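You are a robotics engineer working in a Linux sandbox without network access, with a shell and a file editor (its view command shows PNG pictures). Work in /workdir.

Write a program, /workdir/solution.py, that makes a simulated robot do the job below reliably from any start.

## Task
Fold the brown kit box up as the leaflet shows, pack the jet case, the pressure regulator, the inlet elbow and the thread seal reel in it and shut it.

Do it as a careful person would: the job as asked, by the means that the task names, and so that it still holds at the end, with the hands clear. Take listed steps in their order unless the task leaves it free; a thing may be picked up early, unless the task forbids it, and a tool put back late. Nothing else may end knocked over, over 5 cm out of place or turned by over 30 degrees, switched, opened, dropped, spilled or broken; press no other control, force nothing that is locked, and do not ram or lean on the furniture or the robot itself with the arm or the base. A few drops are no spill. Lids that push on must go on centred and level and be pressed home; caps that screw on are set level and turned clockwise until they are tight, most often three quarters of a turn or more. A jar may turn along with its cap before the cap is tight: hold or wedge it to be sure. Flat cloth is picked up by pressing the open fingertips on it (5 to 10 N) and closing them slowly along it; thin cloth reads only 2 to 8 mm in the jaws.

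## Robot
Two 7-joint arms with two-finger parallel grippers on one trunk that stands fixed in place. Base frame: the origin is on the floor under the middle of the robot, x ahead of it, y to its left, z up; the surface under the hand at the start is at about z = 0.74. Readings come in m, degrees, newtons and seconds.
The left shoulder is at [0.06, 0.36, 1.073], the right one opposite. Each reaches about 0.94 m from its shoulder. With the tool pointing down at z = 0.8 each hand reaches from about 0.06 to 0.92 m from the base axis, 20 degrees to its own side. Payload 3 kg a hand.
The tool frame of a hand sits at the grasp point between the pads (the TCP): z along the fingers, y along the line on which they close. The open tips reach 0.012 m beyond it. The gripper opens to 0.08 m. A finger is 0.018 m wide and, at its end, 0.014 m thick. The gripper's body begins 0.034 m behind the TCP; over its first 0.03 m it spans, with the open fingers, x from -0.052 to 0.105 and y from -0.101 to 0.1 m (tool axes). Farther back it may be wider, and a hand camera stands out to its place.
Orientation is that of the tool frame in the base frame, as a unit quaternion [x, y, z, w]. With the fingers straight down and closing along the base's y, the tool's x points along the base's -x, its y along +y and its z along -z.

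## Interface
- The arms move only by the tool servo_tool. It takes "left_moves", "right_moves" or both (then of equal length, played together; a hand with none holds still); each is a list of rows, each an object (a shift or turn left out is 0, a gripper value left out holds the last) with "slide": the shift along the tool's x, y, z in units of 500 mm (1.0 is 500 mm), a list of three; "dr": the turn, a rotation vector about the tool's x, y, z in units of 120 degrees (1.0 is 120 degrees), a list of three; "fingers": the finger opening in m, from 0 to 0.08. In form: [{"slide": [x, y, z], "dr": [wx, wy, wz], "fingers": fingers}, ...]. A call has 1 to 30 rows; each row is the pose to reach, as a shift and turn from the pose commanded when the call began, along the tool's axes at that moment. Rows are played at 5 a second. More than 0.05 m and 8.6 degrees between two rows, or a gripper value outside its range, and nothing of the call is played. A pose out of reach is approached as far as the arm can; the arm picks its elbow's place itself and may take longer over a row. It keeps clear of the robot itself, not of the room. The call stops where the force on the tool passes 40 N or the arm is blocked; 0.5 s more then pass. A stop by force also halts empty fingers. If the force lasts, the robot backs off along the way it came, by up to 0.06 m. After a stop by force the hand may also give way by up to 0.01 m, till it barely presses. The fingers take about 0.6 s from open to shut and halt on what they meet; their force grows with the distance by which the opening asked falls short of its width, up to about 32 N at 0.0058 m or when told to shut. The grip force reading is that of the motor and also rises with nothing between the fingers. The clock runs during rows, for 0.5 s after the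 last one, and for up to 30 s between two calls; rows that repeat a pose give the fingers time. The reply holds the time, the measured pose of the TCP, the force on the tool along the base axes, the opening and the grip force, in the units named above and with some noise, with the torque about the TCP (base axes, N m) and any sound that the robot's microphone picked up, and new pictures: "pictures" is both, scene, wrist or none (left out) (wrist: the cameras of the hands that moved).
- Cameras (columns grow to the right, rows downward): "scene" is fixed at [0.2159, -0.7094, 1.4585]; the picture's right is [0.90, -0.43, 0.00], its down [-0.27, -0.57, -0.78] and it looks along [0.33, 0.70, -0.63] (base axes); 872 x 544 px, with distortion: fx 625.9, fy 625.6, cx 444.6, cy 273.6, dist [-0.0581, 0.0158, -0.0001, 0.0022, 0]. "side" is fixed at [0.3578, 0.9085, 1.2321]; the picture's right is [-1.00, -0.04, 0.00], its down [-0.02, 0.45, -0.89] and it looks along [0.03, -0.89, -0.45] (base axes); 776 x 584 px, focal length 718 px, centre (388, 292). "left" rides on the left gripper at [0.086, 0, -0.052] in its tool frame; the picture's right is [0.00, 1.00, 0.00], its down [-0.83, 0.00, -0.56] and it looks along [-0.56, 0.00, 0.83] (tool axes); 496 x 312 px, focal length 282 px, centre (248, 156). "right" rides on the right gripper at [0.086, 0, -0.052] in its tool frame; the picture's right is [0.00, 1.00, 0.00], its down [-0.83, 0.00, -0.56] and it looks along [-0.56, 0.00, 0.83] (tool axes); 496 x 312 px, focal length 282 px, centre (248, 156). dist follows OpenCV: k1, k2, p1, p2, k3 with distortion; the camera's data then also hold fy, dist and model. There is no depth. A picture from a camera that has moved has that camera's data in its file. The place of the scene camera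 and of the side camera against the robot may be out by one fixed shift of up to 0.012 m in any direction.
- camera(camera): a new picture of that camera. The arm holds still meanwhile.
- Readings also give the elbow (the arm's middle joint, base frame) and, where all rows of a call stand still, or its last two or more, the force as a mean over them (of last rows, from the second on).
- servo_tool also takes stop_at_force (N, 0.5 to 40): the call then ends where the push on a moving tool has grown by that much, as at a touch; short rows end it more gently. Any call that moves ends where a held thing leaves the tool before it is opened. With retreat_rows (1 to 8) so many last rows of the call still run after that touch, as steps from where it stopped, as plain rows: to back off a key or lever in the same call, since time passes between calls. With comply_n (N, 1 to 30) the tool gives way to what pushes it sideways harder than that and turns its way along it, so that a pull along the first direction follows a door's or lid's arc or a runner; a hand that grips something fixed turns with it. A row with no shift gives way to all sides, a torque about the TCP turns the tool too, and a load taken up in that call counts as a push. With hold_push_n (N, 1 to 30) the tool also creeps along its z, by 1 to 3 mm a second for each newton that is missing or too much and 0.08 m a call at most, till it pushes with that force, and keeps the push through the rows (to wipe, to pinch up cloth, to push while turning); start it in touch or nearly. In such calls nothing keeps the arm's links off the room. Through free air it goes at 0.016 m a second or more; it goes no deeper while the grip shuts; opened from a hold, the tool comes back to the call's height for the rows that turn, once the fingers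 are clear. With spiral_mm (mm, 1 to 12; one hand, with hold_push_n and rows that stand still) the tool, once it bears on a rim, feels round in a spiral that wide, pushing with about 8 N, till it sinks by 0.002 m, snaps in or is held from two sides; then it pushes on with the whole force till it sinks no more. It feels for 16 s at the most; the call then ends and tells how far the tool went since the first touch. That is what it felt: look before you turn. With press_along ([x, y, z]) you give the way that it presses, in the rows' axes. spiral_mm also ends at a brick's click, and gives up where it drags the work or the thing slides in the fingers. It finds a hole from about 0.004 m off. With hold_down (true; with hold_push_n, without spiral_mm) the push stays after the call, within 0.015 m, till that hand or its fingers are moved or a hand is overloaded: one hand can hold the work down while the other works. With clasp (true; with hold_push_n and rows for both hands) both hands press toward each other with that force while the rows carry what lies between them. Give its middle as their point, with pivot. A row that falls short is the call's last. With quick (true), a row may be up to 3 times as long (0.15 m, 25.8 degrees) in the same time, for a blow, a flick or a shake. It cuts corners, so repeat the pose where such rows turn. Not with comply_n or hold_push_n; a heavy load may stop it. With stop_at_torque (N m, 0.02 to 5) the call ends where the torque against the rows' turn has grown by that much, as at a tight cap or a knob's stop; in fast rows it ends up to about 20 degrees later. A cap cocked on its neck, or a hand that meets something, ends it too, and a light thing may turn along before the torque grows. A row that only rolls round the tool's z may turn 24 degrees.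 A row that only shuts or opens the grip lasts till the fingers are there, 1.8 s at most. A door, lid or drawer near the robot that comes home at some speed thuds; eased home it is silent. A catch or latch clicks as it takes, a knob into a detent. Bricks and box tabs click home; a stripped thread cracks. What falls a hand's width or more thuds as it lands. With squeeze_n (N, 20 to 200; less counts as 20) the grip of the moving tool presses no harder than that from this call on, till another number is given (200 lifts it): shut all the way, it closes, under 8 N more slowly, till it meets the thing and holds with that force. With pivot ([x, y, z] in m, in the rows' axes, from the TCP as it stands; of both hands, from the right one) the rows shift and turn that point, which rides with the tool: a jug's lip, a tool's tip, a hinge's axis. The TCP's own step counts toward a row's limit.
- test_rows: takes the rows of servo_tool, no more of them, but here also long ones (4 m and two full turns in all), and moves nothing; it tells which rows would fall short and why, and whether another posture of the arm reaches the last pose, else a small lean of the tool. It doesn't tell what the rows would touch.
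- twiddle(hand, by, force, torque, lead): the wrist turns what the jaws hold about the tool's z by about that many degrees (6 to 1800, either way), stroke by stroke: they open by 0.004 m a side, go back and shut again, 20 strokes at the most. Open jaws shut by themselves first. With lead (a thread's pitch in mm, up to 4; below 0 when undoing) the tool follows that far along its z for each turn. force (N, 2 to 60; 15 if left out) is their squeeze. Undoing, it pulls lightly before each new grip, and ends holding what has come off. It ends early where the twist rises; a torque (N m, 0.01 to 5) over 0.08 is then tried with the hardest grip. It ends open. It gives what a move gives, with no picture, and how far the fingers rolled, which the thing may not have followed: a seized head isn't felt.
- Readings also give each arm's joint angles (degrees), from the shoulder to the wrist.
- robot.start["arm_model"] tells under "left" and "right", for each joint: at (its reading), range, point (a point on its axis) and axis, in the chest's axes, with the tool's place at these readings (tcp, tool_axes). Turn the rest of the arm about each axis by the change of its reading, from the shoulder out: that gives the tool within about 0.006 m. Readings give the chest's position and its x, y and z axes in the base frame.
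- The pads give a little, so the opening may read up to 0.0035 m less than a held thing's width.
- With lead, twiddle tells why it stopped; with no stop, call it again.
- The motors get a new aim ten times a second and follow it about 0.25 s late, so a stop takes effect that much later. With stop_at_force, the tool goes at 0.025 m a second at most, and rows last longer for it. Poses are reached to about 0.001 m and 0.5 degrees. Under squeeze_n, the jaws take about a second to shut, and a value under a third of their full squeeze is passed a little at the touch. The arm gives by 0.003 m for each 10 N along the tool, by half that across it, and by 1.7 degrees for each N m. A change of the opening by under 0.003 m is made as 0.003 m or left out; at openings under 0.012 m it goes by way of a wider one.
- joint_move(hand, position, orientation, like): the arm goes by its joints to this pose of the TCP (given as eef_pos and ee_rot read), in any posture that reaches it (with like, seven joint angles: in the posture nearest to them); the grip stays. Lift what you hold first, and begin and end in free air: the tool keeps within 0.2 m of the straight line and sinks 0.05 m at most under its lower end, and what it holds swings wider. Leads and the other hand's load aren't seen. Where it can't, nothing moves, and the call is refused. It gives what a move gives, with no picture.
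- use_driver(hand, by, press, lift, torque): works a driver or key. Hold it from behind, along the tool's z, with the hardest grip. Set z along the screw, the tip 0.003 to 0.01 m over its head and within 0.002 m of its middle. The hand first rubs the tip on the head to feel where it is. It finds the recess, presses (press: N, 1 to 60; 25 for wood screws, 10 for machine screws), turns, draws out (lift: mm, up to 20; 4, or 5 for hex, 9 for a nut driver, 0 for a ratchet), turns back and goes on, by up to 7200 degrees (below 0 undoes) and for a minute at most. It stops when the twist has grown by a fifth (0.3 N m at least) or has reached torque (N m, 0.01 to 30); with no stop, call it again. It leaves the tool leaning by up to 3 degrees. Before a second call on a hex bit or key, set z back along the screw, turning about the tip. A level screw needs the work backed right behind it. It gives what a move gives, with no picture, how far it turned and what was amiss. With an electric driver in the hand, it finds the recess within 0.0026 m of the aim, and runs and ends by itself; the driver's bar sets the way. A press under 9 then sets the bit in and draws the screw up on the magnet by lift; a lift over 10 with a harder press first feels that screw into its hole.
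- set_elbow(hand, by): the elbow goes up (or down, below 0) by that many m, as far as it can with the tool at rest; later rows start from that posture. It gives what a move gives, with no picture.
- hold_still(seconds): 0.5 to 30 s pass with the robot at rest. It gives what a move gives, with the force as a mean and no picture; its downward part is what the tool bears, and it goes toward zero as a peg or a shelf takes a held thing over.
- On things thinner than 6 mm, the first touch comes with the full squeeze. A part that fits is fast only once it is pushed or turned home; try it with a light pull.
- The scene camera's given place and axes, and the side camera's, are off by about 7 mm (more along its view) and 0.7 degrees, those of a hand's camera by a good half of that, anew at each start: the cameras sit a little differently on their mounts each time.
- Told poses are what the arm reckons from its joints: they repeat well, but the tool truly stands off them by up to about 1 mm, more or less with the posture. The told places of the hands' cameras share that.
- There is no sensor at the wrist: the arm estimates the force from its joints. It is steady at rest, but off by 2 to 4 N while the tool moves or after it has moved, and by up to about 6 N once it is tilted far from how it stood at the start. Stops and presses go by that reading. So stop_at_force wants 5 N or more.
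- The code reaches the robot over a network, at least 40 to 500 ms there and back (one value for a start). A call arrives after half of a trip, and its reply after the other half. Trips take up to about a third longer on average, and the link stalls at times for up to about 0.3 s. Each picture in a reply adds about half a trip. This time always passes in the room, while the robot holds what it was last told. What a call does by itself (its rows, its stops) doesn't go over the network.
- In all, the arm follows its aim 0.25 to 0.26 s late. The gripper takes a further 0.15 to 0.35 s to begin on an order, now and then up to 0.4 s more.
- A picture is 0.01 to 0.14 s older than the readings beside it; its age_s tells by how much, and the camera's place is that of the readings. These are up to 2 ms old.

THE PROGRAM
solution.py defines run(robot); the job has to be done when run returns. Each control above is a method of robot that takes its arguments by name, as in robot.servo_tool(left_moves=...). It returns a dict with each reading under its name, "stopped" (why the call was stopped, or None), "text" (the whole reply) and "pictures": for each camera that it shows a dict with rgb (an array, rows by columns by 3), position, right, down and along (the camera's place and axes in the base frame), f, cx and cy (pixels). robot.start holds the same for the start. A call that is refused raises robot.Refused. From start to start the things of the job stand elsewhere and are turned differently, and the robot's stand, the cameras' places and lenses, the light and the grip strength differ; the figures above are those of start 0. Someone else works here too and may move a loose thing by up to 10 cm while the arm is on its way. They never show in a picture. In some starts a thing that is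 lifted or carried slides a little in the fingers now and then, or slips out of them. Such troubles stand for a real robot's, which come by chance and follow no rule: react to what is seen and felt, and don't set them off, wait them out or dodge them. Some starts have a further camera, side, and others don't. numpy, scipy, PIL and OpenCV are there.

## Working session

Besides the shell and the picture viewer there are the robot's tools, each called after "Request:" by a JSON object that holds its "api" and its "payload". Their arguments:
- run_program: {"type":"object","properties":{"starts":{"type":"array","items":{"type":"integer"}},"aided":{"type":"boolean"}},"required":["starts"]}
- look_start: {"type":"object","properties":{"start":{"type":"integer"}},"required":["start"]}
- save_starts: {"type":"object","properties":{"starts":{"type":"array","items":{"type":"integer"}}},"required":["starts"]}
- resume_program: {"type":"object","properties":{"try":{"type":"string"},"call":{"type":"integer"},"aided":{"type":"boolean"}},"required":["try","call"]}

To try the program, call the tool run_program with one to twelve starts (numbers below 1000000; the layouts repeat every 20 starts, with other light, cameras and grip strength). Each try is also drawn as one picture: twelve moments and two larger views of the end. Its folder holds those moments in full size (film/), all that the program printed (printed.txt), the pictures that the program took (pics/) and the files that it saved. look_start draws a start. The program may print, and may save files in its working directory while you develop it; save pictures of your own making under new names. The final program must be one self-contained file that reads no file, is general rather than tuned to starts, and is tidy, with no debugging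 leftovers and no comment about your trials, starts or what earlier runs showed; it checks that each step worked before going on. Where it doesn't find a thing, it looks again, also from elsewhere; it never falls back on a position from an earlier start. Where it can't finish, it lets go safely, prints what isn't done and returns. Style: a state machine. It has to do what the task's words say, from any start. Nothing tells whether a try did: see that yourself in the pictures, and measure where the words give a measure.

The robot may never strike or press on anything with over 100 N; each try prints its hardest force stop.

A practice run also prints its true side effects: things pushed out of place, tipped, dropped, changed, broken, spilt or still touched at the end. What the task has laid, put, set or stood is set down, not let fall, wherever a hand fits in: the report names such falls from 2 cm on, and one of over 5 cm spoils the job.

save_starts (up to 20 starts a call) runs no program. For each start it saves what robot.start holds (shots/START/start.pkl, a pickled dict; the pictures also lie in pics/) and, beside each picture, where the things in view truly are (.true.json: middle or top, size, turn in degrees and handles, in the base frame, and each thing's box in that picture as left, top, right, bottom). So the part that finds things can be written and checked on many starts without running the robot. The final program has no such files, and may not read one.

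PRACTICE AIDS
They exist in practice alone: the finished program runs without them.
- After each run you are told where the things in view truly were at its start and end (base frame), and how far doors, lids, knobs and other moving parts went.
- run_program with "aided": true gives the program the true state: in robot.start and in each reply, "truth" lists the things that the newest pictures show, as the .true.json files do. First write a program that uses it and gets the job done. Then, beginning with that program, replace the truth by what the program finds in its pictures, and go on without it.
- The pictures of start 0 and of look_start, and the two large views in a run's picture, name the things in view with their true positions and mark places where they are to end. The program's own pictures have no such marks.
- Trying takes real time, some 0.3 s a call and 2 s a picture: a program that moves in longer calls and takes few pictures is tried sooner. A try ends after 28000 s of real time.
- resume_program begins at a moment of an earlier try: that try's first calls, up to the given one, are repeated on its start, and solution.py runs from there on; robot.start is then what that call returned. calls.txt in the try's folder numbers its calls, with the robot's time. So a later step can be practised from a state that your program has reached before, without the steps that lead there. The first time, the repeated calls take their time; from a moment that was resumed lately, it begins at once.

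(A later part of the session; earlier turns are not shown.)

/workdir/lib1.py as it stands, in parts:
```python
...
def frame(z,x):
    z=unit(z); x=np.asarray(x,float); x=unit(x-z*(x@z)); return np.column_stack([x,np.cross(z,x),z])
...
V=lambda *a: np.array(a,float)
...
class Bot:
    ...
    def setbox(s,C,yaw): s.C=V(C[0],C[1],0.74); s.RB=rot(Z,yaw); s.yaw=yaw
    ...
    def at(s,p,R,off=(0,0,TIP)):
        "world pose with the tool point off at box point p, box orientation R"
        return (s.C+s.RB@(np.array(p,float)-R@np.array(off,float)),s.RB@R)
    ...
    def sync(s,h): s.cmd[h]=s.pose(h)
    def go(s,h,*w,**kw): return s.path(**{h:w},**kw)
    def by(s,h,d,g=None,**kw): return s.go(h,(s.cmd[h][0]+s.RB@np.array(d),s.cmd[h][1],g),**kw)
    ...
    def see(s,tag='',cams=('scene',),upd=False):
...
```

Request:
{"api": "run_program", "payload": {"starts": [0,1,3,4,8,11,15,18], "aided": true}}

```text
start 0: the program ran to its end; ended at 25 s after 11 calls; force stops 1, the hardest at 40 N; side effects: none; picture: runs/041_start0/film.png
truly, at the start (base frame, m): brown kit box middle [0.538, 0.105, 0.741], turned 156.0 degrees; jet case middle [0.443, -0.28, 0.75], turned -94.0 degrees; brown kit box inside top [0.537, 0.104, 0.742], turned 156.0 degrees; pressure regulator middle [0.643, -0.352, 0.751], turned -113.0 degrees; inlet elbow middle [0.555, 0.383, 0.75], turned 9.0 degrees; thread seal reel middle [0.405, 0.411, 0.749], turned 77.0 degrees; brown kit box right front ear middle [0.469, 0.25, 0.741], turned to -0.0 degrees (shut 90.0, open 0.0); brown kit box wall top middle [0.591, 0.225, 0.741], turned to -0.0 degrees (shut 90.0, open 0.0); brown kit box front wall middle [0.579, 0.2, 0.741], turned to -0.0 degrees (shut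 90.0, open 0.0); brown kit box inner wall middle [0.602, 0.251, 0.741], turned to -0.0 degrees (shut 90.0, open 0.0); brown kit box right side middle [0.426, 0.154, 0.741], turned to 0.0 degrees (shut 90.0, open 0.0); brown kit box left lid wing middle [0.557, -0.128, 0.741], turned to 0.0 degrees (shut 90.0, open 0.0); brown kit box left back ear middle [0.607, -0.038, 0.741], turned to 0.0 degrees (shut 90.0, open 0.0); leaflet middle [0.815, -0.048, 0.873], turned -97.0 degrees; brown kit box left front ear middle [0.691, 0.152, 0.741], turned to -0.0 degrees (shut 90.0, open 0.0); brown kit box right back ear middle [0.385, 0.06, 0.741], turned to 0.0 degrees (shut 90.0, open 0.0)
truly, at the end (base frame, m): brown kit box middle [0.513, 0.084, 0.741], turned 161.0 degrees; jet case middle [0.443, -0.28, 0.75], turned -94.0 degrees; brown kit box inside top [0.512, 0.083, 0.742], turned 161.0 degrees; pressure regulator middle [0.643, -0.352, 0.751], turned -113.0 degrees; inlet elbow middle [0.555, 0.383, 0.75], turned 9.0 degrees; thread seal reel middle [0.405, 0.411, 0.749], turned 77.0 degrees; brown kit box right front ear middle [0.433, 0.223, 0.741], turned to 0.0 degrees (shut 90.0, open 0.0); brown kit box lid flap middle [0.414, -0.196, 0.741], turned to -0.0 degrees (shut 90.0, open 0.0); brown kit box wall top middle [0.557, 0.208, 0.741], turned to 0.0 degrees (shut 90.0, open 0.0); brown kit box inner wall middle [0.566, 0.234, 0.741], turned to 0.0 degrees (shut 90.0, open 0.0); brown kit box front wall middle [0.547, 0.182, 0.741], turned to 0.0 degrees (shut 90.0, open 0.0); brown kit box left lid wing middle [0.55, -0.147, 0.741], turned to 0.1 degrees (shut 90.0, open 0.0); brown kit box lid middle [0.445, -0.107, 0.741], turned to 0.0 degrees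 (shut 90.0, open 0.0); brown kit box right side middle [0.398, 0.125, 0.741], turned to 0.1 degrees (shut 90.0, open 0.0); brown kit box left front ear middle [0.662, 0.142, 0.741], turned to 0.0 degrees (shut 90.0, open 0.0); brown kit box right lid wing middle [0.339, -0.073, 0.741], turned to 0.1 degrees (shut 90.0, open 0.0)
truly, parts that move: brown kit box right front ear turns from 90 (shut) to 0 (open) degrees: -0 at the start, -0 to -0 on the way, 0 at the end; brown kit box wall top turns from 90 (shut) to 0 (open) degrees: -0 at the start, -0 to -0 on the way, 0 at the end; brown kit box front wall turns from 90 (shut) to 0 (open) degrees: -0 at the start, -0 to -0 on the way, 0 at the end; brown kit box inner wall turns from 90 (shut) to 0 (open) degrees: -0 at the start, -0 to -0 on the way, 0 at the end; brown kit box right side turns from 90 (shut) to 0 (open) degrees: 0 at the start, 0 to 0.1 on the way, 0.1 at the end; brown kit box left lid wing turns from 90 (shut) to 0 (open) degrees: 0 at the start, 0 to 0.1 on the way, 0.1 at the end; brown kit box left back ear turns from 90 (shut) to 0 (open) degrees: 0 at the start, 0 to 0.1 on the way, 0.1 at the end; brown kit box left front ear turns from 90 (shut) to 0 (open) degrees: -0 at the start, -0 to -0 on the way, 0 at the end
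start 0.0 [8.6, -9.1, 4.9, 141.2, 1.1, 47.9, 12.8] [20.3, 6.6, 5.2, 112.6, -0.7, 60.8, 25.7]
A 1.7 [5.5, -1.0, 0.5, 102.7, 3.2, 107.9, 6.4] [9.7, -1.1, -3.6, 102.8, 3.3, 107.8, 6.4]
B 3.2 [5.7, -12.0, 1.1, 118.7, 1.4, 81.6, 6.6] [9.9, -12.2, -2.7, 119.0, 0.6, 81.3, 7.3]
  l err [-0.3 -0.7  5. ] 0.1 F [ 5.7 -1.5 12.7] w 0.08
  l err [-18.8 -15.4   5.3] 7.2 F [0.8 0.1 1.7] w 0.08
STOP 12.2 stopped in row 7 (left hand): the force on the tool passed its limit at 40 N (the readings are from after the stop); the commanded {'left': array([-0.0188,  0.0146,  0.0145])}
dragged 13.7 [28.3, 12.1, 7.7, 130.5, -3.0, 37.3, 31.0] [2.0, -16.0, -13.1, 138.9, -4.1, 56.8, -8.4]
want 0.4734999999999999 0.06 from [0.538, 0.105, 0.741] 156.0 got [0.513, 0.084, 0.741] 161.0
own 16.7 [17.0, -8.4, 1.8, 147.9, 0.8, 40.5, -71.8] [24.8, -8.2, -6.0, 147.7, -1.5, 40.6, -70.1]
own2 18.2 [18.0, 10.8, 2.9, 148.2, -1.1, 21.1, -67.8] [25.6, 10.9, -4.0, 148.1, 2.0, 21.2, -70.0]
down 21.3 [16.0, -21.7, 7.4, 161.0, 4.4, 40.6, 20.1] [24.2, -21.5, -1.4, 161.0, -0.9, 40.4, 23.6]
other 24.4 [-0.1, -1.1, 15.0, 151.0, 0.9, 30.3, 104.6] [9.7, -1.1, 5.3, 151.0, -0.3, 30.2, 105.5]

start 1: the program ran to its end; ended at 25 s after 11 calls; force stops 1, the hardest at 40 N; side effects: none; picture: runs/041_start1/film.png
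truly, at the start (base frame, m): brown kit box middle [0.457, -0.109, 0.741], turned 25.0 degrees; jet case middle [0.373, -0.407, 0.75], turned 147.0 degrees; brown kit box inside top [0.456, -0.107, 0.742], turned 25.0 degrees; pressure regulator middle [0.473, -0.433, 0.751], turned -29.0 degrees; inlet elbow middle [0.452, 0.286, 0.75], turned -82.0 degrees; thread seal reel middle [0.605, 0.2, 0.749], turned -133.0 degrees; brown kit box inner wall middle [0.523, -0.253, 0.741], turned to -0.0 degrees (shut 90.0, open 0.0); brown kit box wall top middle [0.512, -0.228, 0.741], turned to -0.0 degrees (shut 90.0, open 0.0); brown kit box right lid wing middle [0.472, 0.125, 0.741], turned to 0.0 degrees (shut 90.0, open 0.0); brown kit box right back ear middle [0.524, 0.036, 0.741], turned to 0.0 degrees (shut 90.0, open 0.0); brown kit box left front ear middle [0.39, -0.254, 0.741], turned to -0.0 degrees (shut 90.0, open 0.0); brown kit box front wall middle [0.5, -0.203, 0.741], turned to -0.0 degrees (shut 90.0, open 0.0); brown kit box lid middle [0.372, 0.075, 0.741], turned to -0.0 degrees (shut 90.0, open 0.0); brown kit box back wall middle [0.413, -0.015, 0.741], turned to -0.0 degrees (shut 90.0, open 0.0); brown kit box lid flap middle [0.332, 0.161, 0.741], turned to 0.0 degrees (shut 90.0, open 0.0); brown kit box right side middle [0.567, -0.058, 0.741], turned to 0.0 degrees (shut 90.0, open 0.0)
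truly, at the end (base frame, m): brown kit box middle [0.459, -0.103, 0.741], turned 24.0 degrees; jet case middle [0.373, -0.407, 0.75], turned 147.0 degrees; brown kit box inside top [0.458, -0.102, 0.743], turned 24.0 degrees; pressure regulator middle [0.473, -0.433, 0.751], turned -29.0 degrees; inlet elbow middle [0.452, 0.286, 0.75], turned -82.0 degrees; thread seal reel middle [0.605, 0.2, 0.749], turned -133.0 degrees; brown kit box wall top middle [0.512, -0.224, 0.741], turned to 0.0 degrees (shut 90.0, open 0.0); brown kit box left front ear middle [0.389, -0.248, 0.741], turned to 0.0 degrees (shut 90.0, open 0.0); brown kit box inner wall middle [0.523, -0.249, 0.741], turned to -0.0 degrees (shut 90.0, open 0.0); brown kit box front wall middle [0.5, -0.198, 0.741], turned to 0.0 degrees (shut 90.0, open 0.0); brown kit box right lid wing middle [0.478, 0.13, 0.741], turned to 0.0 degrees (shut 90.0, open 0.0); brown kit box lid flap middle [0.339, 0.169, 0.741], turned to 0.0 degrees (shut 90.0, open 0.0); brown kit box left side middle [0.347, -0.152, 0.741], turned to 0.1 degrees (shut 90.0, open 0.0); brown kit box right front ear middle [0.612, -0.15, 0.741], turned to 0.0 degrees (shut 90.0, open 0.0); brown kit box lid middle [0.377, 0.082, 0.741], turned to 0.0 degrees (shut 90.0, open 0.0); brown kit box right back ear middle [0.529, 0.04, 0.741], turned to 0.1 degrees (shut 90.0, open 0.0)
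truly, parts that move: brown kit box inner wall turns from 90 (shut) to 0 (open) degrees: -0 at the start, -0 to -0 on the way, -0 at the end; brown kit box wall top turns from 90 (shut) to 0 (open) degrees: -0 at the start, -0 to -0 on the way, 0 at the end; brown kit box right lid wing turns from 90 (shut) to 0 (open) degrees: 0 at the start, 0 to 0 on the way, 0 at the end; brown kit box right back ear turns from 90 (shut) to 0 (open) degrees: 0 at the start, 0 to 0.1 on the way, 0.1 at the end; brown kit box left front ear turns from 90 (shut) to 0 (open) degrees: -0 at the start, -0 to -0 on the way, 0 at the end; brown kit box front wall turns from 90 (shut) to 0 (open) degrees: -0 at the start, -0 to -0 on the way, 0 at the end; brown kit box lid turns from 90 (shut) to 0 (open) degrees: -0 at the start, -0 to -0 on the way, 0 at the end; brown kit box back wall turns from 90 (shut) to 0 (open) degrees: -0 at the start, -0 to -0 on the way, -0 at the end
start 0.0 [27.4, -8.2, 5.7, 127.6, 0.9, 60.6, 32.6] [-0.8, -16.7, 0.6, 140.6, 0.2, 56.2, -0.3]
A 2.4 [15.3, -0.8, -9.1, 102.6, 3.1, 108.2, 6.4] [2.0, -1.1, 4.0, 102.8, 3.5, 108.0, 6.3]
B 4.3 [15.5, -12.1, -7.8, 118.9, -0.4, 81.0, 8.1] [2.2, -12.4, 4.4, 119.2, 1.9, 81.2, 6.2]
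  r err [0.4 0.8 5.3] 0.2 F [-2.9 -0.6 11.4] w 0.0799
  r err [ -9.5 -43.    5.5] 21.4 F [0.9 0.2 1.7] w 0.0799
STOP 12.7 stopped in row 3 (right hand): the force on the tool passed its limit at 40 N (the readings are from after the stop); the commande {'right': array([-0.0095, -0.013 ,  0.0147])}
dragged 14.1 [7.1, -16.1, -17.9, 138.7, -5.8, 56.9, -6.9] [17.5, 4.9, 18.8, 140.9, -2.9, 34.4, 17.3]
want 0.457 -0.06 from [0.457, -0.109, 0.741] 25.0 got [0.459, -0.103, 0.741] 24.0
own 17.6 [30.7, -11.2, -11.4, 150.5, -3.6, 40.4, -67.7] [12.2, -11.1, 7.4, 150.7, 2.5, 40.3, -72.2]
own2 19.6 [31.9, 8.9, -9.0, 151.1, 3.6, 20.1, -70.4] [13.1, 9.0, 8.2, 151.3, -3.2, 19.7, -65.4]
down 22.5 [27.4, -24.7, -4.0, 163.6, -2.5, 40.9, 26.0] [11.3, -25.6, 14.5, 164.0, 9.2, 40.9, 17.8]
other 25.3 [10.8, -3.5, 4.8, 153.9, 0.4, 29.7, 105.3] [-9.7, -4.0, 25.9, 154.3, 3.9, 29.3, 103.1]

start 3: the program ran to its end; ended at 25 s after 11 calls; force stops 1, the hardest at 40 N; side effects: none; picture: runs/041_start3/film.png
truly, at the start (base frame, m): brown kit box middle [0.452, -0.16, 0.741], turned -12.0 degrees; jet case middle [0.412, -0.441, 0.75], turned -152.0 degrees; brown kit box inside top [0.452, -0.159, 0.742], turned -12.0 degrees; pressure regulator middle [0.648, -0.521, 0.751], turned -42.0 degrees; inlet elbow middle [0.393, 0.168, 0.75], turned 80.0 degrees; thread seal reel middle [0.458, 0.314, 0.749], turned 142.0 degrees; brown kit box lid middle [0.494, 0.038, 0.741], turned to 0.0 degrees (shut 90.0, open 0.0); brown kit box right lid wing middle [0.604, 0.018, 0.741], turned to 0.0 degrees (shut 90.0, open 0.0); brown kit box lid flap middle [0.513, 0.131, 0.741], turned to 0.0 degrees (shut 90.0, open 0.0); brown kit box back wall middle [0.473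, -0.059, 0.741], turned to -0.0 degrees (shut 90.0, open 0.0); brown kit box left lid wing middle [0.385, 0.064, 0.741], turned to 0.0 degrees (shut 90.0, open 0.0); brown kit box right back ear middle [0.592, -0.085, 0.741], turned to 0.0 degrees (shut 90.0, open 0.0); leaflet middle [0.754, -0.083, 0.873], turned -87.0 degrees; brown kit box inner wall middle [0.419, -0.316, 0.741], turned to -0.0 degrees (shut 90.0, open 0.0); brown kit box left back ear middle [0.354, -0.034, 0.741], turned to 0.0 degrees (shut 90.0, open 0.0); brown kit box wall top middle [0.424, -0.289, 0.741], turned to -0.0 degrees (shut 90.0, open 0.0)
truly, at the end (base frame, m): brown kit box middle [0.452, -0.158, 0.741], turned -12.0 degrees; jet case middle [0.412, -0.441, 0.75], turned -152.0 degrees; brown kit box inside top [0.452, -0.157, 0.742], turned -12.0 degrees; pressure regulator middle [0.648, -0.521, 0.751], turned -42.0 degrees; inlet elbow middle [0.393, 0.168, 0.75], turned 80.0 degrees; thread seal reel middle [0.458, 0.314, 0.749], turned 142.0 degrees; brown kit box front wall middle [0.43, -0.26, 0.741], turned to -0.0 degrees (shut 90.0, open 0.0); brown kit box wall top middle [0.425, -0.287, 0.741], turned to -0.0 degrees (shut 90.0, open 0.0); brown kit box inner wall middle [0.419, -0.314, 0.741], turned to -0.0 degrees (shut 90.0, open 0.0); brown kit box left front ear middle [0.311, -0.235, 0.741], turned to -0.0 degrees (shut 90.0, open 0.0); brown kit box right front ear middle [0.549, -0.285, 0.741], turned to -0.0 degrees (shut 90.0, open 0.0); brown kit box left side middle [0.333, -0.133, 0.741], turned to 0.1 degrees (shut 90.0, open 0.0); brown kit box lid flap middle [0.513, 0.133, 0.741], turned to 0.0 degrees (shut 90.0, open 0.0); brown kit box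 right side middle [0.571, -0.183, 0.741], turned to 0.0 degrees (shut 90.0, open 0.0); brown kit box left lid wing middle [0.385, 0.066, 0.741], turned to 0.0 degrees (shut 90.0, open 0.0); brown kit box back wall middle [0.473, -0.057, 0.741], turned to 0.0 degrees (shut 90.0, open 0.0)
truly, parts that move: brown kit box lid turns from 90 (shut) to 0 (open) degrees: 0 at the start, 0 to 0 on the way, -0 at the end; brown kit box right lid wing turns from 90 (shut) to 0 (open) degrees: 0 at the start, 0 to 0 on the way, 0 at the end; brown kit box lid flap turns from 90 (shut) to 0 (open) degrees: 0 at the start, 0 to 0 on the way, 0 at the end; brown kit box back wall turns from 90 (shut) to 0 (open) degrees: -0 at the start, -0 to -0 on the way, 0 at the end; brown kit box left lid wing turns from 90 (shut) to 0 (open) degrees: 0 at the start, 0 to 0 on the way, 0 at the end; brown kit box right back ear turns from 90 (shut) to 0 (open) degrees: 0 at the start, 0 to 0.1 on the way, 0.1 at the end; brown kit box inner wall turns from 90 (shut) to 0 (open) degrees: -0 at the start, -0 to -0 on the way, -0 at the end; brown kit box left back ear turns from 90 (shut) to 0 (open) degrees: 0 at the start, 0 to 0.1 on the way, 0.1 at the end
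start 0.0 [27.5, 7.2, 7.0, 121.4, -1.1, 51.4, 35.1] [0.1, -29.3, 3.6, 150.6, 2.1, 58.7, 2.2]
A 2.8 [12.2, -1.0, -6.0, 102.7, 3.1, 108.0, 6.3] [1.0, -0.9, 5.1, 102.6, 3.3, 108.1, 6.3]
B 4.1 [12.4, -12.1, -4.9, 118.9, 0.0, 81.4, 7.5] [1.2, -12.0, 5.3, 118.6, 2.1, 81.8, 6.0]
  r err [-0.  -0.1  5.5] 0.1 F [-2.6 -3.7 14.9] w 0.0795
  r err [ 45.6 -98.7   5.7] 11.8 F [-0.5  0.  -0.6] w 0.0795
STOP 12.6 stopped in row 2 (right hand): the force on the tool passed its limit at 40 N (the readings are from after the stop); the commande {'right': array([ 0.0456, -0.0687,  0.0149])}
dragged 14.1 [4.2, -16.0, -15.3, 138.9, -4.8, 56.7, -7.7] [10.2, 1.9, 19.8, 144.9, -1.2, 33.2, 42.8]
want 0.4125 -0.06 from [0.452, -0.16, 0.741] -12.0 got [0.452, -0.158, 0.741] -12.0
own 17.1 [30.2, -18.3, -9.1, 157.8, -4.4, 40.7, -65.2] [16.1, -18.2, 5.9, 158.0, 2.9, 40.1, -70.7]
own2 18.6 [32.7, 4.5, -7.8, 158.3, 2.3, 17.6, -67.2] [16.2, 4.6, 7.8, 158.3, -2.4, 17.1, -63.7]
down 21.6 [24.0, -33.5, 4.1, 170.2, 3.0, 43.4, 25.4] [12.5, -34.4, 17.8, 169.9, 14.5, 44.0, 17.1]
other 24.5 [0.6, -10.3, 18.1, 161.6, 7.3, 28.3, 102.3] [-15.0, -11.8, 35.3, 161.2, 14.2, 29.4, 97.2]

start 4: the program ran to its end; ended at 24 s after 11 calls; force stops 1, the hardest at 40 N; side effects: none; picture: runs/041_start4/film.png
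truly, at the start (base frame, m): brown kit box middle [0.463, -0.148, 0.741], turned 12.0 degrees; jet case middle [0.46, -0.501, 0.75], turned 100.0 degrees; brown kit box inside top [0.462, -0.146, 0.742], turned 12.0 degrees; pressure regulator middle [0.597, -0.509, 0.751], turned -10.0 degrees; inlet elbow middle [0.523, 0.218, 0.75], turned 110.0 degrees; thread seal reel middle [0.634, 0.121, 0.749], turned 136.0 degrees; brown kit box inner wall middle [0.497, -0.303, 0.741], turned to -0.0 degrees (shut 90.0, open 0.0); brown kit box wall top middle [0.491, -0.276, 0.741], turned to -0.0 degrees (shut 90.0, open 0.0); brown kit box right lid wing middle [0.528, 0.077, 0.741], turned to 0.0 degrees (shut 90.0, open 0.0); brown kit box lid middle [0.419, 0.05, 0.741], turned to 0.0 degrees (shut 90.0, open 0.0); brown kit box lid flap middle [0.399, 0.143, 0.741], turned to 0.0 degrees (shut 90.0, open 0.0); brown kit box left front ear middle [0.366, -0.276, 0.741], turned to -0.0 degrees (shut 90.0, open 0.0); brown kit box front wall middle [0.485, -0.249, 0.741], turned to -0.0 degrees (shut 90.0, open 0.0); brown kit box right back ear middle [0.559, -0.021, 0.741], turned to 0.0 degrees (shut 90.0, open 0.0); brown kit box back wall middle [0.44, -0.047, 0.741], turned to -0.0 degrees (shut 90.0, open 0.0); brown kit box left lid wing middle [0.309, 0.029, 0.741], turned to 0.0 degrees (shut 90.0, open 0.0)
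truly, at the end (base frame, m): brown kit box middle [0.464, -0.145, 0.741], turned 12.0 degrees; jet case middle [0.46, -0.501, 0.75], turned 100.0 degrees; brown kit box inside top [0.463, -0.144, 0.742], turned 12.0 degrees; pressure regulator middle [0.597, -0.509, 0.751], turned -10.0 degrees; inlet elbow middle [0.523, 0.218, 0.75], turned 110.0 degrees; thread seal reel middle [0.634, 0.121, 0.749], turned 136.0 degrees; brown kit box front wall middle [0.486, -0.246, 0.741], turned to 0.0 degrees (shut 90.0, open 0.0); brown kit box wall top middle [0.492, -0.274, 0.741], turned to -0.0 degrees (shut 90.0, open 0.0); brown kit box inner wall middle [0.497, -0.301, 0.741], turned to -0.0 degrees (shut 90.0, open 0.0); brown kit box left front ear middle [0.367, -0.273, 0.741], turned to 0.0 degrees (shut 90.0, open 0.0); brown kit box lid flap middle [0.4, 0.145, 0.741], turned to 0.0 degrees (shut 90.0, open 0.0); brown kit box left side middle [0.345, -0.171, 0.741], turned to 0.1 degrees (shut 90.0, open 0.0); brown kit box right front ear middle [0.604, -0.221, 0.741], turned to 0.0 degrees (shut 90.0, open 0.0); brown kit box right side middle [0.582, -0.119, 0.741], turned to 0.1 degrees (shut 90.0, open 0.0); brown kit box right lid wing middle [0.529, 0.08, 0.741], turned to 0.0 degrees (shut 90.0, open 0.0); brown kit box lid middle [0.421, 0.053, 0.741], turned to -0.0 degrees (shut 90.0, open 0.0)
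truly, parts that move: brown kit box inner wall turns from 90 (shut) to 0 (open) degrees: -0 at the start, -0 to -0 on the way, -0 at the end; brown kit box wall top turns from 90 (shut) to 0 (open) degrees: -0 at the start, -0 to -0 on the way, -0 at the end; brown kit box right lid wing turns from 90 (shut) to 0 (open) degrees: 0 at the start, 0 to 0 on the way, 0 at the end; brown kit box lid turns from 90 (shut) to 0 (open) degrees: 0 at the start, 0 to 0 on the way, -0 at the end; brown kit box lid flap turns from 90 (shut) to 0 (open) degrees: 0 at the start, 0 to 0 on the way, 0 at the end; brown kit box left front ear turns from 90 (shut) to 0 (open) degrees: -0 at the start, -0 to -0 on the way, 0 at the end; brown kit box front wall turns from 90 (shut) to 0 (open) degrees: -0 at the start, -0 to -0 on the way, 0 at the end; brown kit box right back ear turns from 90 (shut) to 0 (open) degrees: 0 at the start, 0 to 0.1 on the way, 0.1 at the end
start 0.0 [29.4, -5.8, 4.5, 128.7, 0.6, 57.1, 33.6] [-18.0, -12.3, 1.5, 148.7, 0.4, 43.7, -16.9]
A 2.0 [16.5, -1.0, -10.3, 102.7, 3.3, 108.1, 6.4] [-8.0, -1.0, 14.1, 102.7, 3.3, 108.0, 6.4]
B 4.0 [16.6, -12.2, -8.9, 119.0, -0.7, 81.0, 8.2] [-7.8, -12.6, 13.6, 118.9, 3.5, 81.4, 4.4]
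  r err [ 0.4 -0.3  5.4] 0.2 F [-4.9 -2.6 17.1] w 0.0798
  r err [ -4.8 -83.7   5.6] 11.6 F [-0.1 -0.1  1.3] w 0.0798
STOP 12.1 stopped in row 2 (right hand): the force on the tool passed its limit at 40 N (the readings are from after the stop); the commande {'right': array([-0.0048, -0.0537,  0.0148])}
dragged 13.5 [8.2, -16.3, -19.0, 138.7, -6.3, 57.0, -6.8] [4.0, 3.0, 27.5, 143.6, -2.7, 33.7, 22.2]
want 0.463 -0.06 from [0.463, -0.148, 0.741] 12.0 got [0.464, -0.145, 0.741] 12.0
own 16.6 [31.5, -10.1, -12.6, 149.5, -3.3, 40.3, -68.4] [2.9, -10.5, 16.5, 149.7, 4.5, 40.3, -74.4]
own2 18.0 [32.5, 9.8, -9.9, 150.0, 5.0, 20.3, -71.9] [4.0, 10.1, 16.1, 150.0, -8.2, 20.4, -62.5]
down 20.9 [28.7, -23.4, -5.8, 162.6, -3.7, 40.5, 26.4] [4.4, -25.1, 21.1, 162.7, 13.7, 41.3, 13.8]
other 23.8 [13.4, -2.4, 1.9, 152.7, 0.0, 29.7, 105.6] [-17.9, -3.1, 33.7, 153.1, 3.5, 29.5, 102.8]

start 8: the program ran to its end; ended at 31 s after 11 calls; force stops 1, the hardest at 40 N; side effects: none; picture: runs/041_start8/film.png
truly, at the start (base frame, m): brown kit box middle [0.614, -0.14, 0.741], turned 8.0 degrees; jet case middle [0.697, -0.546, 0.75], turned -36.0 degrees; brown kit box inside top [0.614, -0.138, 0.742], turned 8.0 degrees; pressure regulator middle [0.489, -0.471, 0.751], turned 28.0 degrees; inlet elbow middle [0.569, 0.208, 0.75], turned -142.0 degrees; thread seal reel middle [0.818, 0.146, 0.749], turned 125.0 degrees; brown kit box left front ear middle [0.509, -0.261, 0.741], turned to -0.0 degrees (shut 90.0, open 0.0); brown kit box lid middle [0.585, 0.061, 0.741], turned to 0.0 degrees (shut 90.0, open 0.0); brown kit box inner wall middle [0.637, -0.297, 0.741], turned to -0.0 degrees (shut 90.0, open 0.0); brown kit box back wall middle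 [0.599, -0.037, 0.741], turned to -0.0 degrees (shut 90.0, open 0.0); brown kit box wall top middle [0.633, -0.27, 0.741], turned to -0.0 degrees (shut 90.0, open 0.0); brown kit box front wall middle [0.629, -0.242, 0.741], turned to -0.0 degrees (shut 90.0, open 0.0); brown kit box left lid wing middle [0.474, 0.048, 0.741], turned to 0.0 degrees (shut 90.0, open 0.0); brown kit box lid flap middle [0.571, 0.154, 0.741], turned to 0.0 degrees (shut 90.0, open 0.0); brown kit box right lid wing middle [0.695, 0.08, 0.741], turned to 0.0 degrees (shut 90.0, open 0.0); brown kit box left back ear middle [0.479, -0.055, 0.741], turned to 0.0 degrees (shut 90.0, open 0.0)
truly, at the end (base frame, m): brown kit box middle [0.617, -0.116, 0.741], turned 7.0 degrees; jet case middle [0.697, -0.546, 0.75], turned -36.0 degrees; brown kit box inside top [0.617, -0.115, 0.742], turned 7.0 degrees; pressure regulator middle [0.489, -0.471, 0.751], turned 28.0 degrees; inlet elbow middle [0.57, 0.213, 0.75], turned -131.0 degrees; thread seal reel middle [0.818, 0.146, 0.749], turned 125.0 degrees; brown kit box wall top middle [0.633, -0.247, 0.741], turned to 0.0 degrees (shut 90.0, open 0.0); brown kit box inner wall middle [0.637, -0.274, 0.741], turned to 0.0 degrees (shut 90.0, open 0.0); brown kit box front wall middle [0.63, -0.219, 0.741], turned to -0.0 degrees (shut 90.0, open 0.0); brown kit box lid flap middle [0.581, 0.179, 0.741], turned to -0.1 degrees (shut 90.0, open 0.0); brown kit box left front ear middle [0.51, -0.235, 0.741], turned to 0.0 degrees (shut 90.0, open 0.0); brown kit box right front ear middle [0.751, -0.205, 0.741], turned to -0.0 degrees (shut 90.0, open 0.0); brown kit box lid middle [0.592, 0.085, 0.741], turned to 0.0 degrees (shut 90.0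, open 0.0); brown kit box left side middle [0.497, -0.131, 0.741], turned to 0.2 degrees (shut 90.0, open 0.0); brown kit box right lid wing middle [0.703, 0.102, 0.741], turned to 0.1 degrees (shut 90.0, open 0.0); brown kit box right side middle [0.738, -0.101, 0.741], turned to 0.2 degrees (shut 90.0, open 0.0)
truly, parts that move: brown kit box left front ear turns from 90 (shut) to 0 (open) degrees: -0 at the start, -0 to -0 on the way, 0 at the end; brown kit box lid turns from 90 (shut) to 0 (open) degrees: 0 at the start, 0 to 0 on the way, 0 at the end; brown kit box inner wall turns from 90 (shut) to 0 (open) degrees: -0 at the start, -0 to -0 on the way, 0 at the end; brown kit box back wall turns from 90 (shut) to 0 (open) degrees: -0 at the start, -0 to -0 on the way, 0 at the end; brown kit box wall top turns from 90 (shut) to 0 (open) degrees: -0 at the start, -0 to -0 on the way, 0 at the end; brown kit box front wall turns from 90 (shut) to 0 (open) degrees: -0 at the start, -0 to -0 on the way, -0 at the end; brown kit box left lid wing turns from 90 (shut) to 0 (open) degrees: 0 at the start, 0 to 0.1 on the way, 0.1 at the end; brown kit box lid flap turns from 90 (shut) to 0 (open) degrees: 0 at the start, -0.1 to 0 on the way, -0.1 at the end
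start 0.0 [26.7, 12.7, 4.8, 105.6, -1.2, 61.7, 32.0] [-3.3, -15.0, 1.0, 146.2, 0.3, 48.8, -2.5]
A 2.7 [11.8, -0.9, -5.6, 102.6, 3.2, 108.1, 6.5] [0.5, -0.9, 5.6, 102.7, 3.3, 108.1, 6.3]
B 4.8 [12.0, -12.1, -4.6, 118.8, 0.4, 81.5, 7.7] [0.7, -12.3, 5.7, 119.0, 2.0, 81.1, 5.4]
  r err [ 0.5 -0.6  5.6] 0.2 F [-7.  -0.5 12.9] w 0.0799
  r err [  0.2 -40.2   5.7] 4.1 F [-0.3 -2.2  1.3] w 0.0799
STOP 14.4 stopped in row 5 (right hand): the force on the tool passed its limit at 40 N (the readings are from after the stop); the commande {'right': array([ 0.0002, -0.0102,  0.0149])}
dragged 16.9 [3.8, -16.2, -14.8, 138.9, -4.9, 56.8, -7.6] [17.4, 25.4, 10.9, 110.1, -6.7, 45.0, 28.0]
want 0.614 -0.06 from [0.614, -0.14, 0.741] 8.0 got [0.617, -0.116, 0.741] 7.0
own 20.9 [18.0, 12.3, -4.0, 121.4, 1.3, 46.2, -76.9] [-5.9, 13.0, 20.7, 121.4, -6.3, 46.3, -71.3]
own2 23.5 [18.4, 26.3, -2.1, 121.5, 1.9, 32.0, -75.2] [-1.3, 27.4, 17.0, 121.4, -14.4, 32.8, -63.9]
down 26.9 [30.0, 0.7, -13.5, 137.0, 0.1, 42.0, 16.4] [6.6, 0.6, 9.9, 137.3, 0.0, 41.8, 16.9]
other 30.4 [34.9, 19.1, -23.7, 124.0, 11.6, 39.0, 93.6] [11.3, 17.6, -0.1, 124.1, 0.1, 38.4, 101.6]

start 11: the program ran to its end; ended at 26 s after 11 calls; force stops 1, the hardest at 40 N; side effects: none; picture: runs/041_start11/film.png
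truly, at the start (base frame, m): brown kit box middle [0.464, -0.205, 0.741], turned 12.0 degrees; jet case middle [0.557, -0.441, 0.75], turned -37.0 degrees; brown kit box inside top [0.464, -0.204, 0.742], turned 12.0 degrees; pressure regulator middle [0.636, -0.524, 0.751], turned -25.0 degrees; inlet elbow middle [0.367, 0.133, 0.75], turned 15.0 degrees; thread seal reel middle [0.689, -0.032, 0.749], turned -25.0 degrees; brown kit box right back ear middle [0.561, -0.079, 0.741], turned to 0.0 degrees (shut 90.0, open 0.0); brown kit box right lid wing middle [0.53, 0.019, 0.741], turned to 0.0 degrees (shut 90.0, open 0.0); brown kit box right side middle [0.583, -0.18, 0.741], turned to 0.0 degrees (shut 90.0, open 0.0); brown kit box back wall middle [0.443, -0.104, 0.741], turned to -0.0 degrees (shut 90.0, open 0.0); brown kit box left front ear middle [0.368, -0.333, 0.741], turned to -0.0 degrees (shut 90.0, open 0.0); brown kit box lid middle [0.422, -0.007, 0.741], turned to 0.0 degrees (shut 90.0, open 0.0); brown kit box wall top middle [0.492, -0.334, 0.741], turned to -0.0 degrees (shut 90.0, open 0.0); brown kit box front wall middle [0.486, -0.307, 0.741], turned to -0.0 degrees (shut 90.0, open 0.0); brown kit box inner wall middle [0.498, -0.361, 0.741], turned to -0.0 degrees (shut 90.0, open 0.0); brown kit box left side middle [0.345, -0.231, 0.741], turned to 0.0 degrees (shut 90.0, open 0.0)
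truly, at the end (base frame, m): brown kit box middle [0.465, -0.201, 0.741], turned 12.0 degrees; jet case middle [0.557, -0.441, 0.75], turned -37.0 degrees; brown kit box inside top [0.465, -0.2, 0.742], turned 12.0 degrees; pressure regulator middle [0.636, -0.524, 0.751], turned -25.0 degrees; inlet elbow middle [0.367, 0.133, 0.75], turned 15.0 degrees; thread seal reel middle [0.689, -0.032, 0.749], turned -25.0 degrees; brown kit box front wall middle [0.487, -0.303, 0.741], turned to 0.0 degrees (shut 90.0, open 0.0); brown kit box wall top middle [0.492, -0.33, 0.741], turned to 0.0 degrees (shut 90.0, open 0.0); brown kit box inner wall middle [0.498, -0.357, 0.741], turned to 0.0 degrees (shut 90.0, open 0.0); brown kit box left side middle [0.346, -0.227, 0.741], turned to 0.1 degrees (shut 90.0, open 0.0); brown kit box left front ear middle [0.368, -0.329, 0.741], turned to 0.0 degrees (shut 90.0, open 0.0); brown kit box right side middle [0.584, -0.176, 0.741], turned to 0.1 degrees (shut 90.0, open 0.0); brown kit box right front ear middle [0.605, -0.278, 0.741], turned to 0.0 degrees (shut 90.0, open 0.0); brown kit box back wall middle [0.444, -0.1, 0.741], turned to 0.0 degrees (shut 90.0, open 0.0); brown kit box lid flap middle [0.404, 0.089, 0.741], turned to 0.0 degrees (shut 90.0, open 0.0); brown kit box left back ear middle [0.325, -0.126, 0.741], turned to 0.1 degrees (shut 90.0, open 0.0)
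truly, parts that move: brown kit box right back ear turns from 90 (shut) to 0 (open) degrees: 0 at the start, 0 to 0.1 on the way, 0.1 at the end; brown kit box right lid wing turns from 90 (shut) to 0 (open) degrees: 0 at the start, 0 to 0 on the way, 0 at the end; brown kit box right side turns from 90 (shut) to 0 (open) degrees: 0 at the start, 0 to 0.1 on the way, 0.1 at the end; brown kit box back wall turns from 90 (shut) to 0 (open) degrees: -0 at the start, -0 to -0 on the way, 0 at the end; brown kit box left front ear turns from 90 (shut) to 0 (open) degrees: -0 at the start, -0 to -0 on the way, 0 at the end; brown kit box lid turns from 90 (shut) to 0 (open) degrees: 0 at the start, 0 to 0 on the way, -0 at the end; brown kit box wall top turns from 90 (shut) to 0 (open) degrees: -0 at the start, -0 to -0 on the way, 0 at the end; brown kit box front wall turns from 90 (shut) to 0 (open) degrees: -0 at the start, -0 to -0 on the way, 0 at the end
start 0.0 [30.4, 25.9, 7.2, 91.0, -3.5, 63.3, 38.4] [1.7, -37.4, 1.3, 153.9, 0.9, 63.5, 2.3]
A 2.5 [9.5, -1.0, -3.4, 102.7, 3.2, 107.9, 6.4] [3.0, -1.0, 3.1, 102.8, 3.3, 108.0, 6.3]
B 4.2 [9.7, -12.1, -2.5, 118.9, 0.5, 81.4, 7.2] [3.2, -12.0, 3.5, 118.7, 1.8, 81.6, 6.2]
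  r err [0.8 0.1 5.4] 0.4 F [-2.9  0.2 17.2] w 0.08
  r err [  -5.3 -139.5    5.6] 11.4 F [ 0.1 -0.3  3.8] w 0.08
STOP 12.5 stopped in row 2 (right hand): the force on the tool passed its limit at 40 N (the readings are from after the stop); the commande {'right': array([-0.0053, -0.1095,  0.0148])}
dragged 14.1 [1.7, -16.0, -12.8, 138.9, -4.3, 56.7, -8.2] [11.3, -1.1, 14.4, 148.4, 0.3, 32.4, 13.9]
want 0.464 -0.06 from [0.464, -0.205, 0.741] 12.0 got [0.465, -0.201, 0.741] 12.0
own 17.1 [25.2, -9.9, -6.1, 149.4, -1.8, 40.3, -69.7] [13.3, -10.0, 5.8, 149.7, 1.6, 39.8, -72.1]
own2 18.9 [26.2, 9.7, -4.1, 149.8, 2.0, 20.3, -69.7] [14.3, 9.8, 6.7, 150.0, -3.5, 20.0, -65.5]
down 22.1 [21.8, -23.1, 1.9, 162.4, 1.0, 40.7, 23.0] [12.5, -23.8, 12.2, 162.6, 7.3, 40.6, 18.3]
other 25.3 [5.5, -2.4, 9.9, 152.8, 1.3, 29.6, 104.3] [-6.4, -2.6, 21.9, 152.8, 1.9, 29.4, 104.2]

start 15: the program ran to its end; ended at 30 s after 11 calls; force stops 0; side effects: none; picture: runs/041_start15/film.png
truly, at the start (base frame, m): brown kit box middle [0.543, -0.072, 0.741], turned -7.0 degrees; jet case middle [0.657, -0.434, 0.75], turned 100.0 degrees; brown kit box inside top [0.543, -0.07, 0.742], turned -7.0 degrees; pressure regulator middle [0.645, -0.342, 0.751], turned -18.0 degrees; inlet elbow middle [0.392, 0.084, 0.75], turned 145.0 degrees; thread seal reel middle [0.749, 0.295, 0.749], turned -157.0 degrees; brown kit box lid middle [0.567, 0.129, 0.741], turned to 0.0 degrees (shut 90.0, open 0.0); brown kit box lid flap middle [0.578, 0.223, 0.741], turned to 0.0 degrees (shut 90.0, open 0.0); brown kit box right lid wing middle [0.678, 0.119, 0.741], turned to 0.0 degrees (shut 90.0, open 0.0); brown kit box left lid wing middle [0.456, 0.146, 0.741],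 turned to 0.0 degrees (shut 90.0, open 0.0); brown kit box back wall middle [0.555, 0.031, 0.741], turned to -0.0 degrees (shut 90.0, open 0.0); brown kit box right back ear middle [0.675, 0.016, 0.741], turned to 0.0 degrees (shut 90.0, open 0.0); brown kit box left back ear middle [0.434, 0.045, 0.741], turned to 0.0 degrees (shut 90.0, open 0.0); brown kit box inner wall middle [0.524, -0.23, 0.741], turned to -0.0 degrees (shut 90.0, open 0.0); brown kit box wall top middle [0.527, -0.203, 0.741], turned to -0.0 degrees (shut 90.0, open 0.0); brown kit box left front ear middle [0.41, -0.161, 0.741], turned to -0.0 degrees (shut 90.0, open 0.0)
truly, at the end (base frame, m): brown kit box middle [0.541, -0.064, 0.741], turned -6.0 degrees; jet case middle [0.657, -0.434, 0.75], turned 100.0 degrees; brown kit box inside top [0.541, -0.063, 0.742], turned -6.0 degrees; pressure regulator middle [0.645, -0.342, 0.751], turned -18.0 degrees; inlet elbow middle [0.392, 0.084, 0.75], turned 145.0 degrees; thread seal reel middle [0.749, 0.295, 0.749], turned -157.0 degrees; brown kit box lid flap middle [0.57, 0.231, 0.741], turned to -0.0 degrees (shut 90.0, open 0.0); brown kit box inner wall middle [0.525, -0.223, 0.741], turned to -0.0 degrees (shut 90.0, open 0.0); brown kit box wall top middle [0.528, -0.195, 0.741], turned to -0.0 degrees (shut 90.0, open 0.0); brown kit box front wall middle [0.531, -0.167, 0.741], turned to 0.0 degrees (shut 90.0, open 0.0); brown kit box lid middle [0.561, 0.137, 0.741], turned to -0.0 degrees (shut 90.0, open 0.0); brown kit box right front ear middle [0.651, -0.18, 0.741], turned to 0.0 degrees (shut 90.0, open 0.0); brown kit box left lid wing middle [0.45, 0.151, 0.741], turned to 0.0 degrees (shut 90.0, open 0.0); brown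 kit box left front ear middle [0.41, -0.156, 0.741], turned to 0.0 degrees (shut 90.0, open 0.0); brown kit box right lid wing middle [0.672, 0.129, 0.741], turned to 0.0 degrees (shut 90.0, open 0.0); brown kit box right side middle [0.662, -0.076, 0.741], turned to 0.1 degrees (shut 90.0, open 0.0)
truly, parts that move: brown kit box lid turns from 90 (shut) to 0 (open) degrees: 0 at the start, 0 to 0 on the way, -0 at the end; brown kit box lid flap turns from 90 (shut) to 0 (open) degrees: 0 at the start, 0 to 0 on the way, -0 at the end; brown kit box right lid wing turns from 90 (shut) to 0 (open) degrees: 0 at the start, 0 to 0 on the way, 0 at the end; brown kit box left lid wing turns from 90 (shut) to 0 (open) degrees: 0 at the start, 0 to 0 on the way, 0 at the end; brown kit box back wall turns from 90 (shut) to 0 (open) degrees: -0 at the start, -0 to -0 on the way, 0 at the end; brown kit box right back ear turns from 90 (shut) to 0 (open) degrees: 0 at the start, 0 to 0.1 on the way, 0.1 at the end; brown kit box left back ear turns from 90 (shut) to 0 (open) degrees: 0 at the start, 0 to 0.1 on the way, 0.1 at the end; brown kit box inner wall turns from 90 (shut) to 0 (open) degrees: -0 at the start, -0 to -0 on the way, -0 at the end
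start 0.0 [12.7, 4.6, 8.4, 123.5, -0.8, 52.0, 21.6] [6.7, -28.0, 4.3, 148.6, 2.4, 59.3, 9.4]
A 2.6 [4.9, -1.0, 1.2, 102.8, 3.3, 107.9, 6.5] [4.9, -1.1, 1.1, 102.8, 3.4, 107.9, 6.5]
B 4.5 [5.1, -12.2, 1.7, 119.0, 1.5, 81.3, 6.5] [5.2, -12.1, 1.7, 118.8, 1.2, 81.6, 6.5]
  r err [0.1 0.2 5.3] 0.1 F [-1.  -0.7 11.9] w 0.0798
  r err [ 2.3 -1.   5.3] 0.6 F [ 3.1 -5.2 10.7] w 0.08
dragged 16.4 [-2.5, -15.8, -8.7, 139.1, -3.0, 56.5, -9.2] [20.5, 20.2, 14.2, 119.6, -7.5, 41.1, 39.6]
want 0.543 -0.06 from [0.543, -0.072, 0.741] -7.0 got [0.541, -0.064, 0.741] -6.0
own 19.6 [16.2, 2.2, 0.1, 135.1, -0.3, 42.9, -73.9] [-1.7, 2.2, 17.9, 135.1, -0.8, 42.8, -73.4]
own2 21.8 [17.1, 18.3, 1.2, 135.5, -1.0, 26.4, -70.9] [1.8, 19.0, 15.3, 135.4, -11.0, 26.8, -63.7]
down 25.4 [21.6, -9.9, -2.3, 149.5, -1.0, 40.4, 20.3] [6.0, -10.2, 13.5, 149.6, 3.5, 40.3, 17.0]
other 29.0 [16.9, 8.3, -4.0, 138.2, 1.5, 33.6, 101.8] [2.0, 8.3, 10.8, 138.3, -3.1, 33.8, 105.3]

start 18: the program ran to its end; ended at 24 s after 11 calls; force stops 1, the hardest at 40 N; side effects: none; picture: runs/041_start18/film.png
truly, at the start (base frame, m): brown kit box middle [0.464, -0.23, 0.741], turned 28.0 degrees; jet case middle [0.382, -0.484, 0.75], turned 137.0 degrees; brown kit box inside top [0.463, -0.229, 0.742], turned 28.0 degrees; pressure regulator middle [0.541, -0.635, 0.751], turned -130.0 degrees; inlet elbow middle [0.619, 0.165, 0.75], turned 48.0 degrees; thread seal reel middle [0.59, 0.058, 0.749], turned 83.0 degrees; brown kit box right lid wing middle [0.466, 0.004, 0.741], turned to 0.0 degrees (shut 90.0, open 0.0); brown kit box right back ear middle [0.523, -0.083, 0.741], turned to 0.0 degrees (shut 90.0, open 0.0); brown kit box lid middle [0.369, -0.051, 0.741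], turned to -0.0 degrees (shut 90.0, open 0.0); brown kit box back wall middle [0.415, -0.139, 0.741], turned to -0.0 degrees (shut 90.0, open 0.0); brown kit box inner wall middle [0.538, -0.371, 0.741], turned to -0.0 degrees (shut 90.0, open 0.0); brown kit box left front ear middle [0.405, -0.379, 0.741], turned to -0.0 degrees (shut 90.0, open 0.0); brown kit box wall top middle [0.525, -0.347, 0.741], turned to -0.0 degrees (shut 90.0, open 0.0); brown kit box right side middle [0.571, -0.173, 0.741], turned to 0.0 degrees (shut 90.0, open 0.0); brown kit box lid flap middle [0.325, 0.032, 0.741], turned to 0.0 degrees (shut 90.0, open 0.0); brown kit box front wall middle [0.512, -0.322, 0.741], turned to -0.0 degrees (shut 90.0, open 0.0)
truly, at the end (base frame, m): brown kit box middle [0.464, -0.228, 0.741], turned 28.0 degrees; jet case middle [0.382, -0.484, 0.75], turned 137.0 degrees; brown kit box inside top [0.463, -0.227, 0.742], turned 28.0 degrees; pressure regulator middle [0.541, -0.635, 0.751], turned -130.0 degrees; inlet elbow middle [0.619, 0.165, 0.75], turned 48.0 degrees; thread seal reel middle [0.59, 0.058, 0.749], turned 83.0 degrees; brown kit box left side middle [0.356, -0.285, 0.741], turned to 0.1 degrees (shut 90.0, open 0.0); brown kit box front wall middle [0.512, -0.32, 0.741], turned to 0.0 degrees (shut 90.0, open 0.0); brown kit box back wall middle [0.416, -0.137, 0.741], turned to 0.0 degrees (shut 90.0, open 0.0); brown kit box wall top middle [0.525, -0.345, 0.741], turned to -0.0 degrees (shut 90.0, open 0.0); brown kit box left front ear middle [0.405, -0.377, 0.741], turned to 0.0 degrees (shut 90.0, open 0.0); brown kit box left back ear middle [0.309, -0.193, 0.741], turned to 0.1 degrees (shut 90.0, open 0.0);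 brown kit box right side middle [0.572, -0.172, 0.741], turned to 0.1 degrees (shut 90.0, open 0.0); brown kit box inner wall middle [0.538, -0.369, 0.741], turned to -0.0 degrees (shut 90.0, open 0.0); brown kit box right front ear middle [0.62, -0.264, 0.741], turned to 0.0 degrees (shut 90.0, open 0.0); brown kit box right back ear middle [0.524, -0.081, 0.741], turned to 0.1 degrees (shut 90.0, open 0.0)
truly, parts that move: brown kit box right lid wing turns from 90 (shut) to 0 (open) degrees: 0 at the start, 0 to 0 on the way, 0 at the end; brown kit box right back ear turns from 90 (shut) to 0 (open) degrees: 0 at the start, 0 to 0.1 on the way, 0.1 at the end; brown kit box lid turns from 90 (shut) to 0 (open) degrees: -0 at the start, -0 to -0 on the way, -0 at the end; brown kit box back wall turns from 90 (shut) to 0 (open) degrees: -0 at the start, -0 to -0 on the way, 0 at the end; brown kit box inner wall turns from 90 (shut) to 0 (open) degrees: -0 at the start, -0 to -0 on the way, -0 at the end; brown kit box left front ear turns from 90 (shut) to 0 (open) degrees: -0 at the start, -0 to -0 on the way, 0 at the end; brown kit box wall top turns from 90 (shut) to 0 (open) degrees: -0 at the start, -0 to -0 on the way, -0 at the end; brown kit box right side turns from 90 (shut) to 0 (open) degrees: 0 at the start, 0 to 0.1 on the way, 0.1 at the end
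start 0.0 [38.3, 11.2, 4.5, 119.1, -1.1, 49.7, 43.5] [-16.8, -9.4, 1.1, 143.2, 0.2, 46.2, -15.9]
A 2.3 [17.6, -1.2, -11.3, 102.9, 3.3, 107.8, 6.8] [-6.9, -1.2, 12.9, 102.9, 3.3, 107.8, 6.3]
B 3.8 [17.9, -12.2, -9.9, 118.7, -0.9, 81.7, 8.4] [-6.7, -12.4, 12.5, 118.8, 3.5, 81.7, 4.7]
  r err [ 0.6 -1.   5.4] 0.1 F [-3.3  2.2 16.9] w 0.0798
  r err [   6.6 -170.1    5.5] 27.3 F [-0.5  0.9  2.5] w 0.0802
STOP 11.6 stopped in row 2 (right hand): the force on the tool passed its limit at 40 N (the readings are from after the stop); the commande {'right': array([ 0.0066, -0.1401,  0.0147])}
dragged 13.1 [11.6, -16.9, -22.3, 138.8, -7.4, 57.0, -5.8] [0.4, -4.2, 22.4, 152.0, 3.2, 31.8, -7.3]
want 0.4445 -0.06 from [0.464, -0.23, 0.741] 28.0 got [0.464, -0.228, 0.741] 28.0
own 16.3 [36.0, -13.3, -16.3, 152.5, -5.7, 40.6, -65.7] [6.7, -13.4, 13.7, 152.8, 5.1, 40.1, -73.7]
own2 17.8 [37.8, 8.0, -13.9, 153.0, 5.8, 19.5, -71.4] [7.1, 8.1, 14.3, 153.1, -5.9, 19.0, -62.9]
down 21.0 [30.8, -26.9, -6.8, 165.2, -4.9, 41.7, 28.4] [6.4, -28.4, 21.0, 165.1, 14.6, 42.6, 14.7]
other 24.1 [13.3, -5.1, 2.8, 156.0, 0.4, 29.2, 106.1] [-18.9, -6.4, 36.3, 156.3, 8.1, 29.0, 100.5]
```

```bash
cd /workdir; ls runs/041_start0; cat > f14.py <<'E'
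DOWN=frame(-Z,-X)
def run(robot):
    b=Bot(robot); h='right'
    b.go('left',(V(0.5,0.45,1.05),DOWN,0.08),step=0.05); b.see('s',('scene',),upd=True)
    b.go(h,b.at((0,0.03,0.12),DOWN)+(0.08,),step=0.05)
    for name,press,kw,d in (('light',0.0000,dict(step=0.006,rs=2),(0.0,-0.05,-12)),('push',0.001,dict(step=0.01,rs=3,hold_push_n=6),(0.0,0.06,12)),('push slow',0.001,dict(step=0.005,rs=1.5,hold_push_n=8),(0.0,-0.06,-12)),('light fast',0.0,dict(step=0.012,rs=3),(0.0,0.06,12))):
        b.go(h,b.at((0,0.03,0.01),DOWN),step=0.05); b.sync(h)
        b.go(h,b.at((0,0.03,0.004),DOWN)+(None,0.003),b.at((0,0.03,press),DOWN)+(None,0.001),log=True)
        C=b.C[:2]+d[:2]; yaw=b.yaw+d[2]; b.setbox(C,yaw)
        b.go(h,b.at((0,0.03,press),DOWN),log=True,**kw)
        b.by(h,[0,0,0.05]); print(name,'want',C,yaw); b.see(name,('right',),upd=True)
E
cat lib1.py f14.py > solution.py
```

```text
calls.txt
film
film.png
log.pkl
pics
printed.txt
solution.py
```

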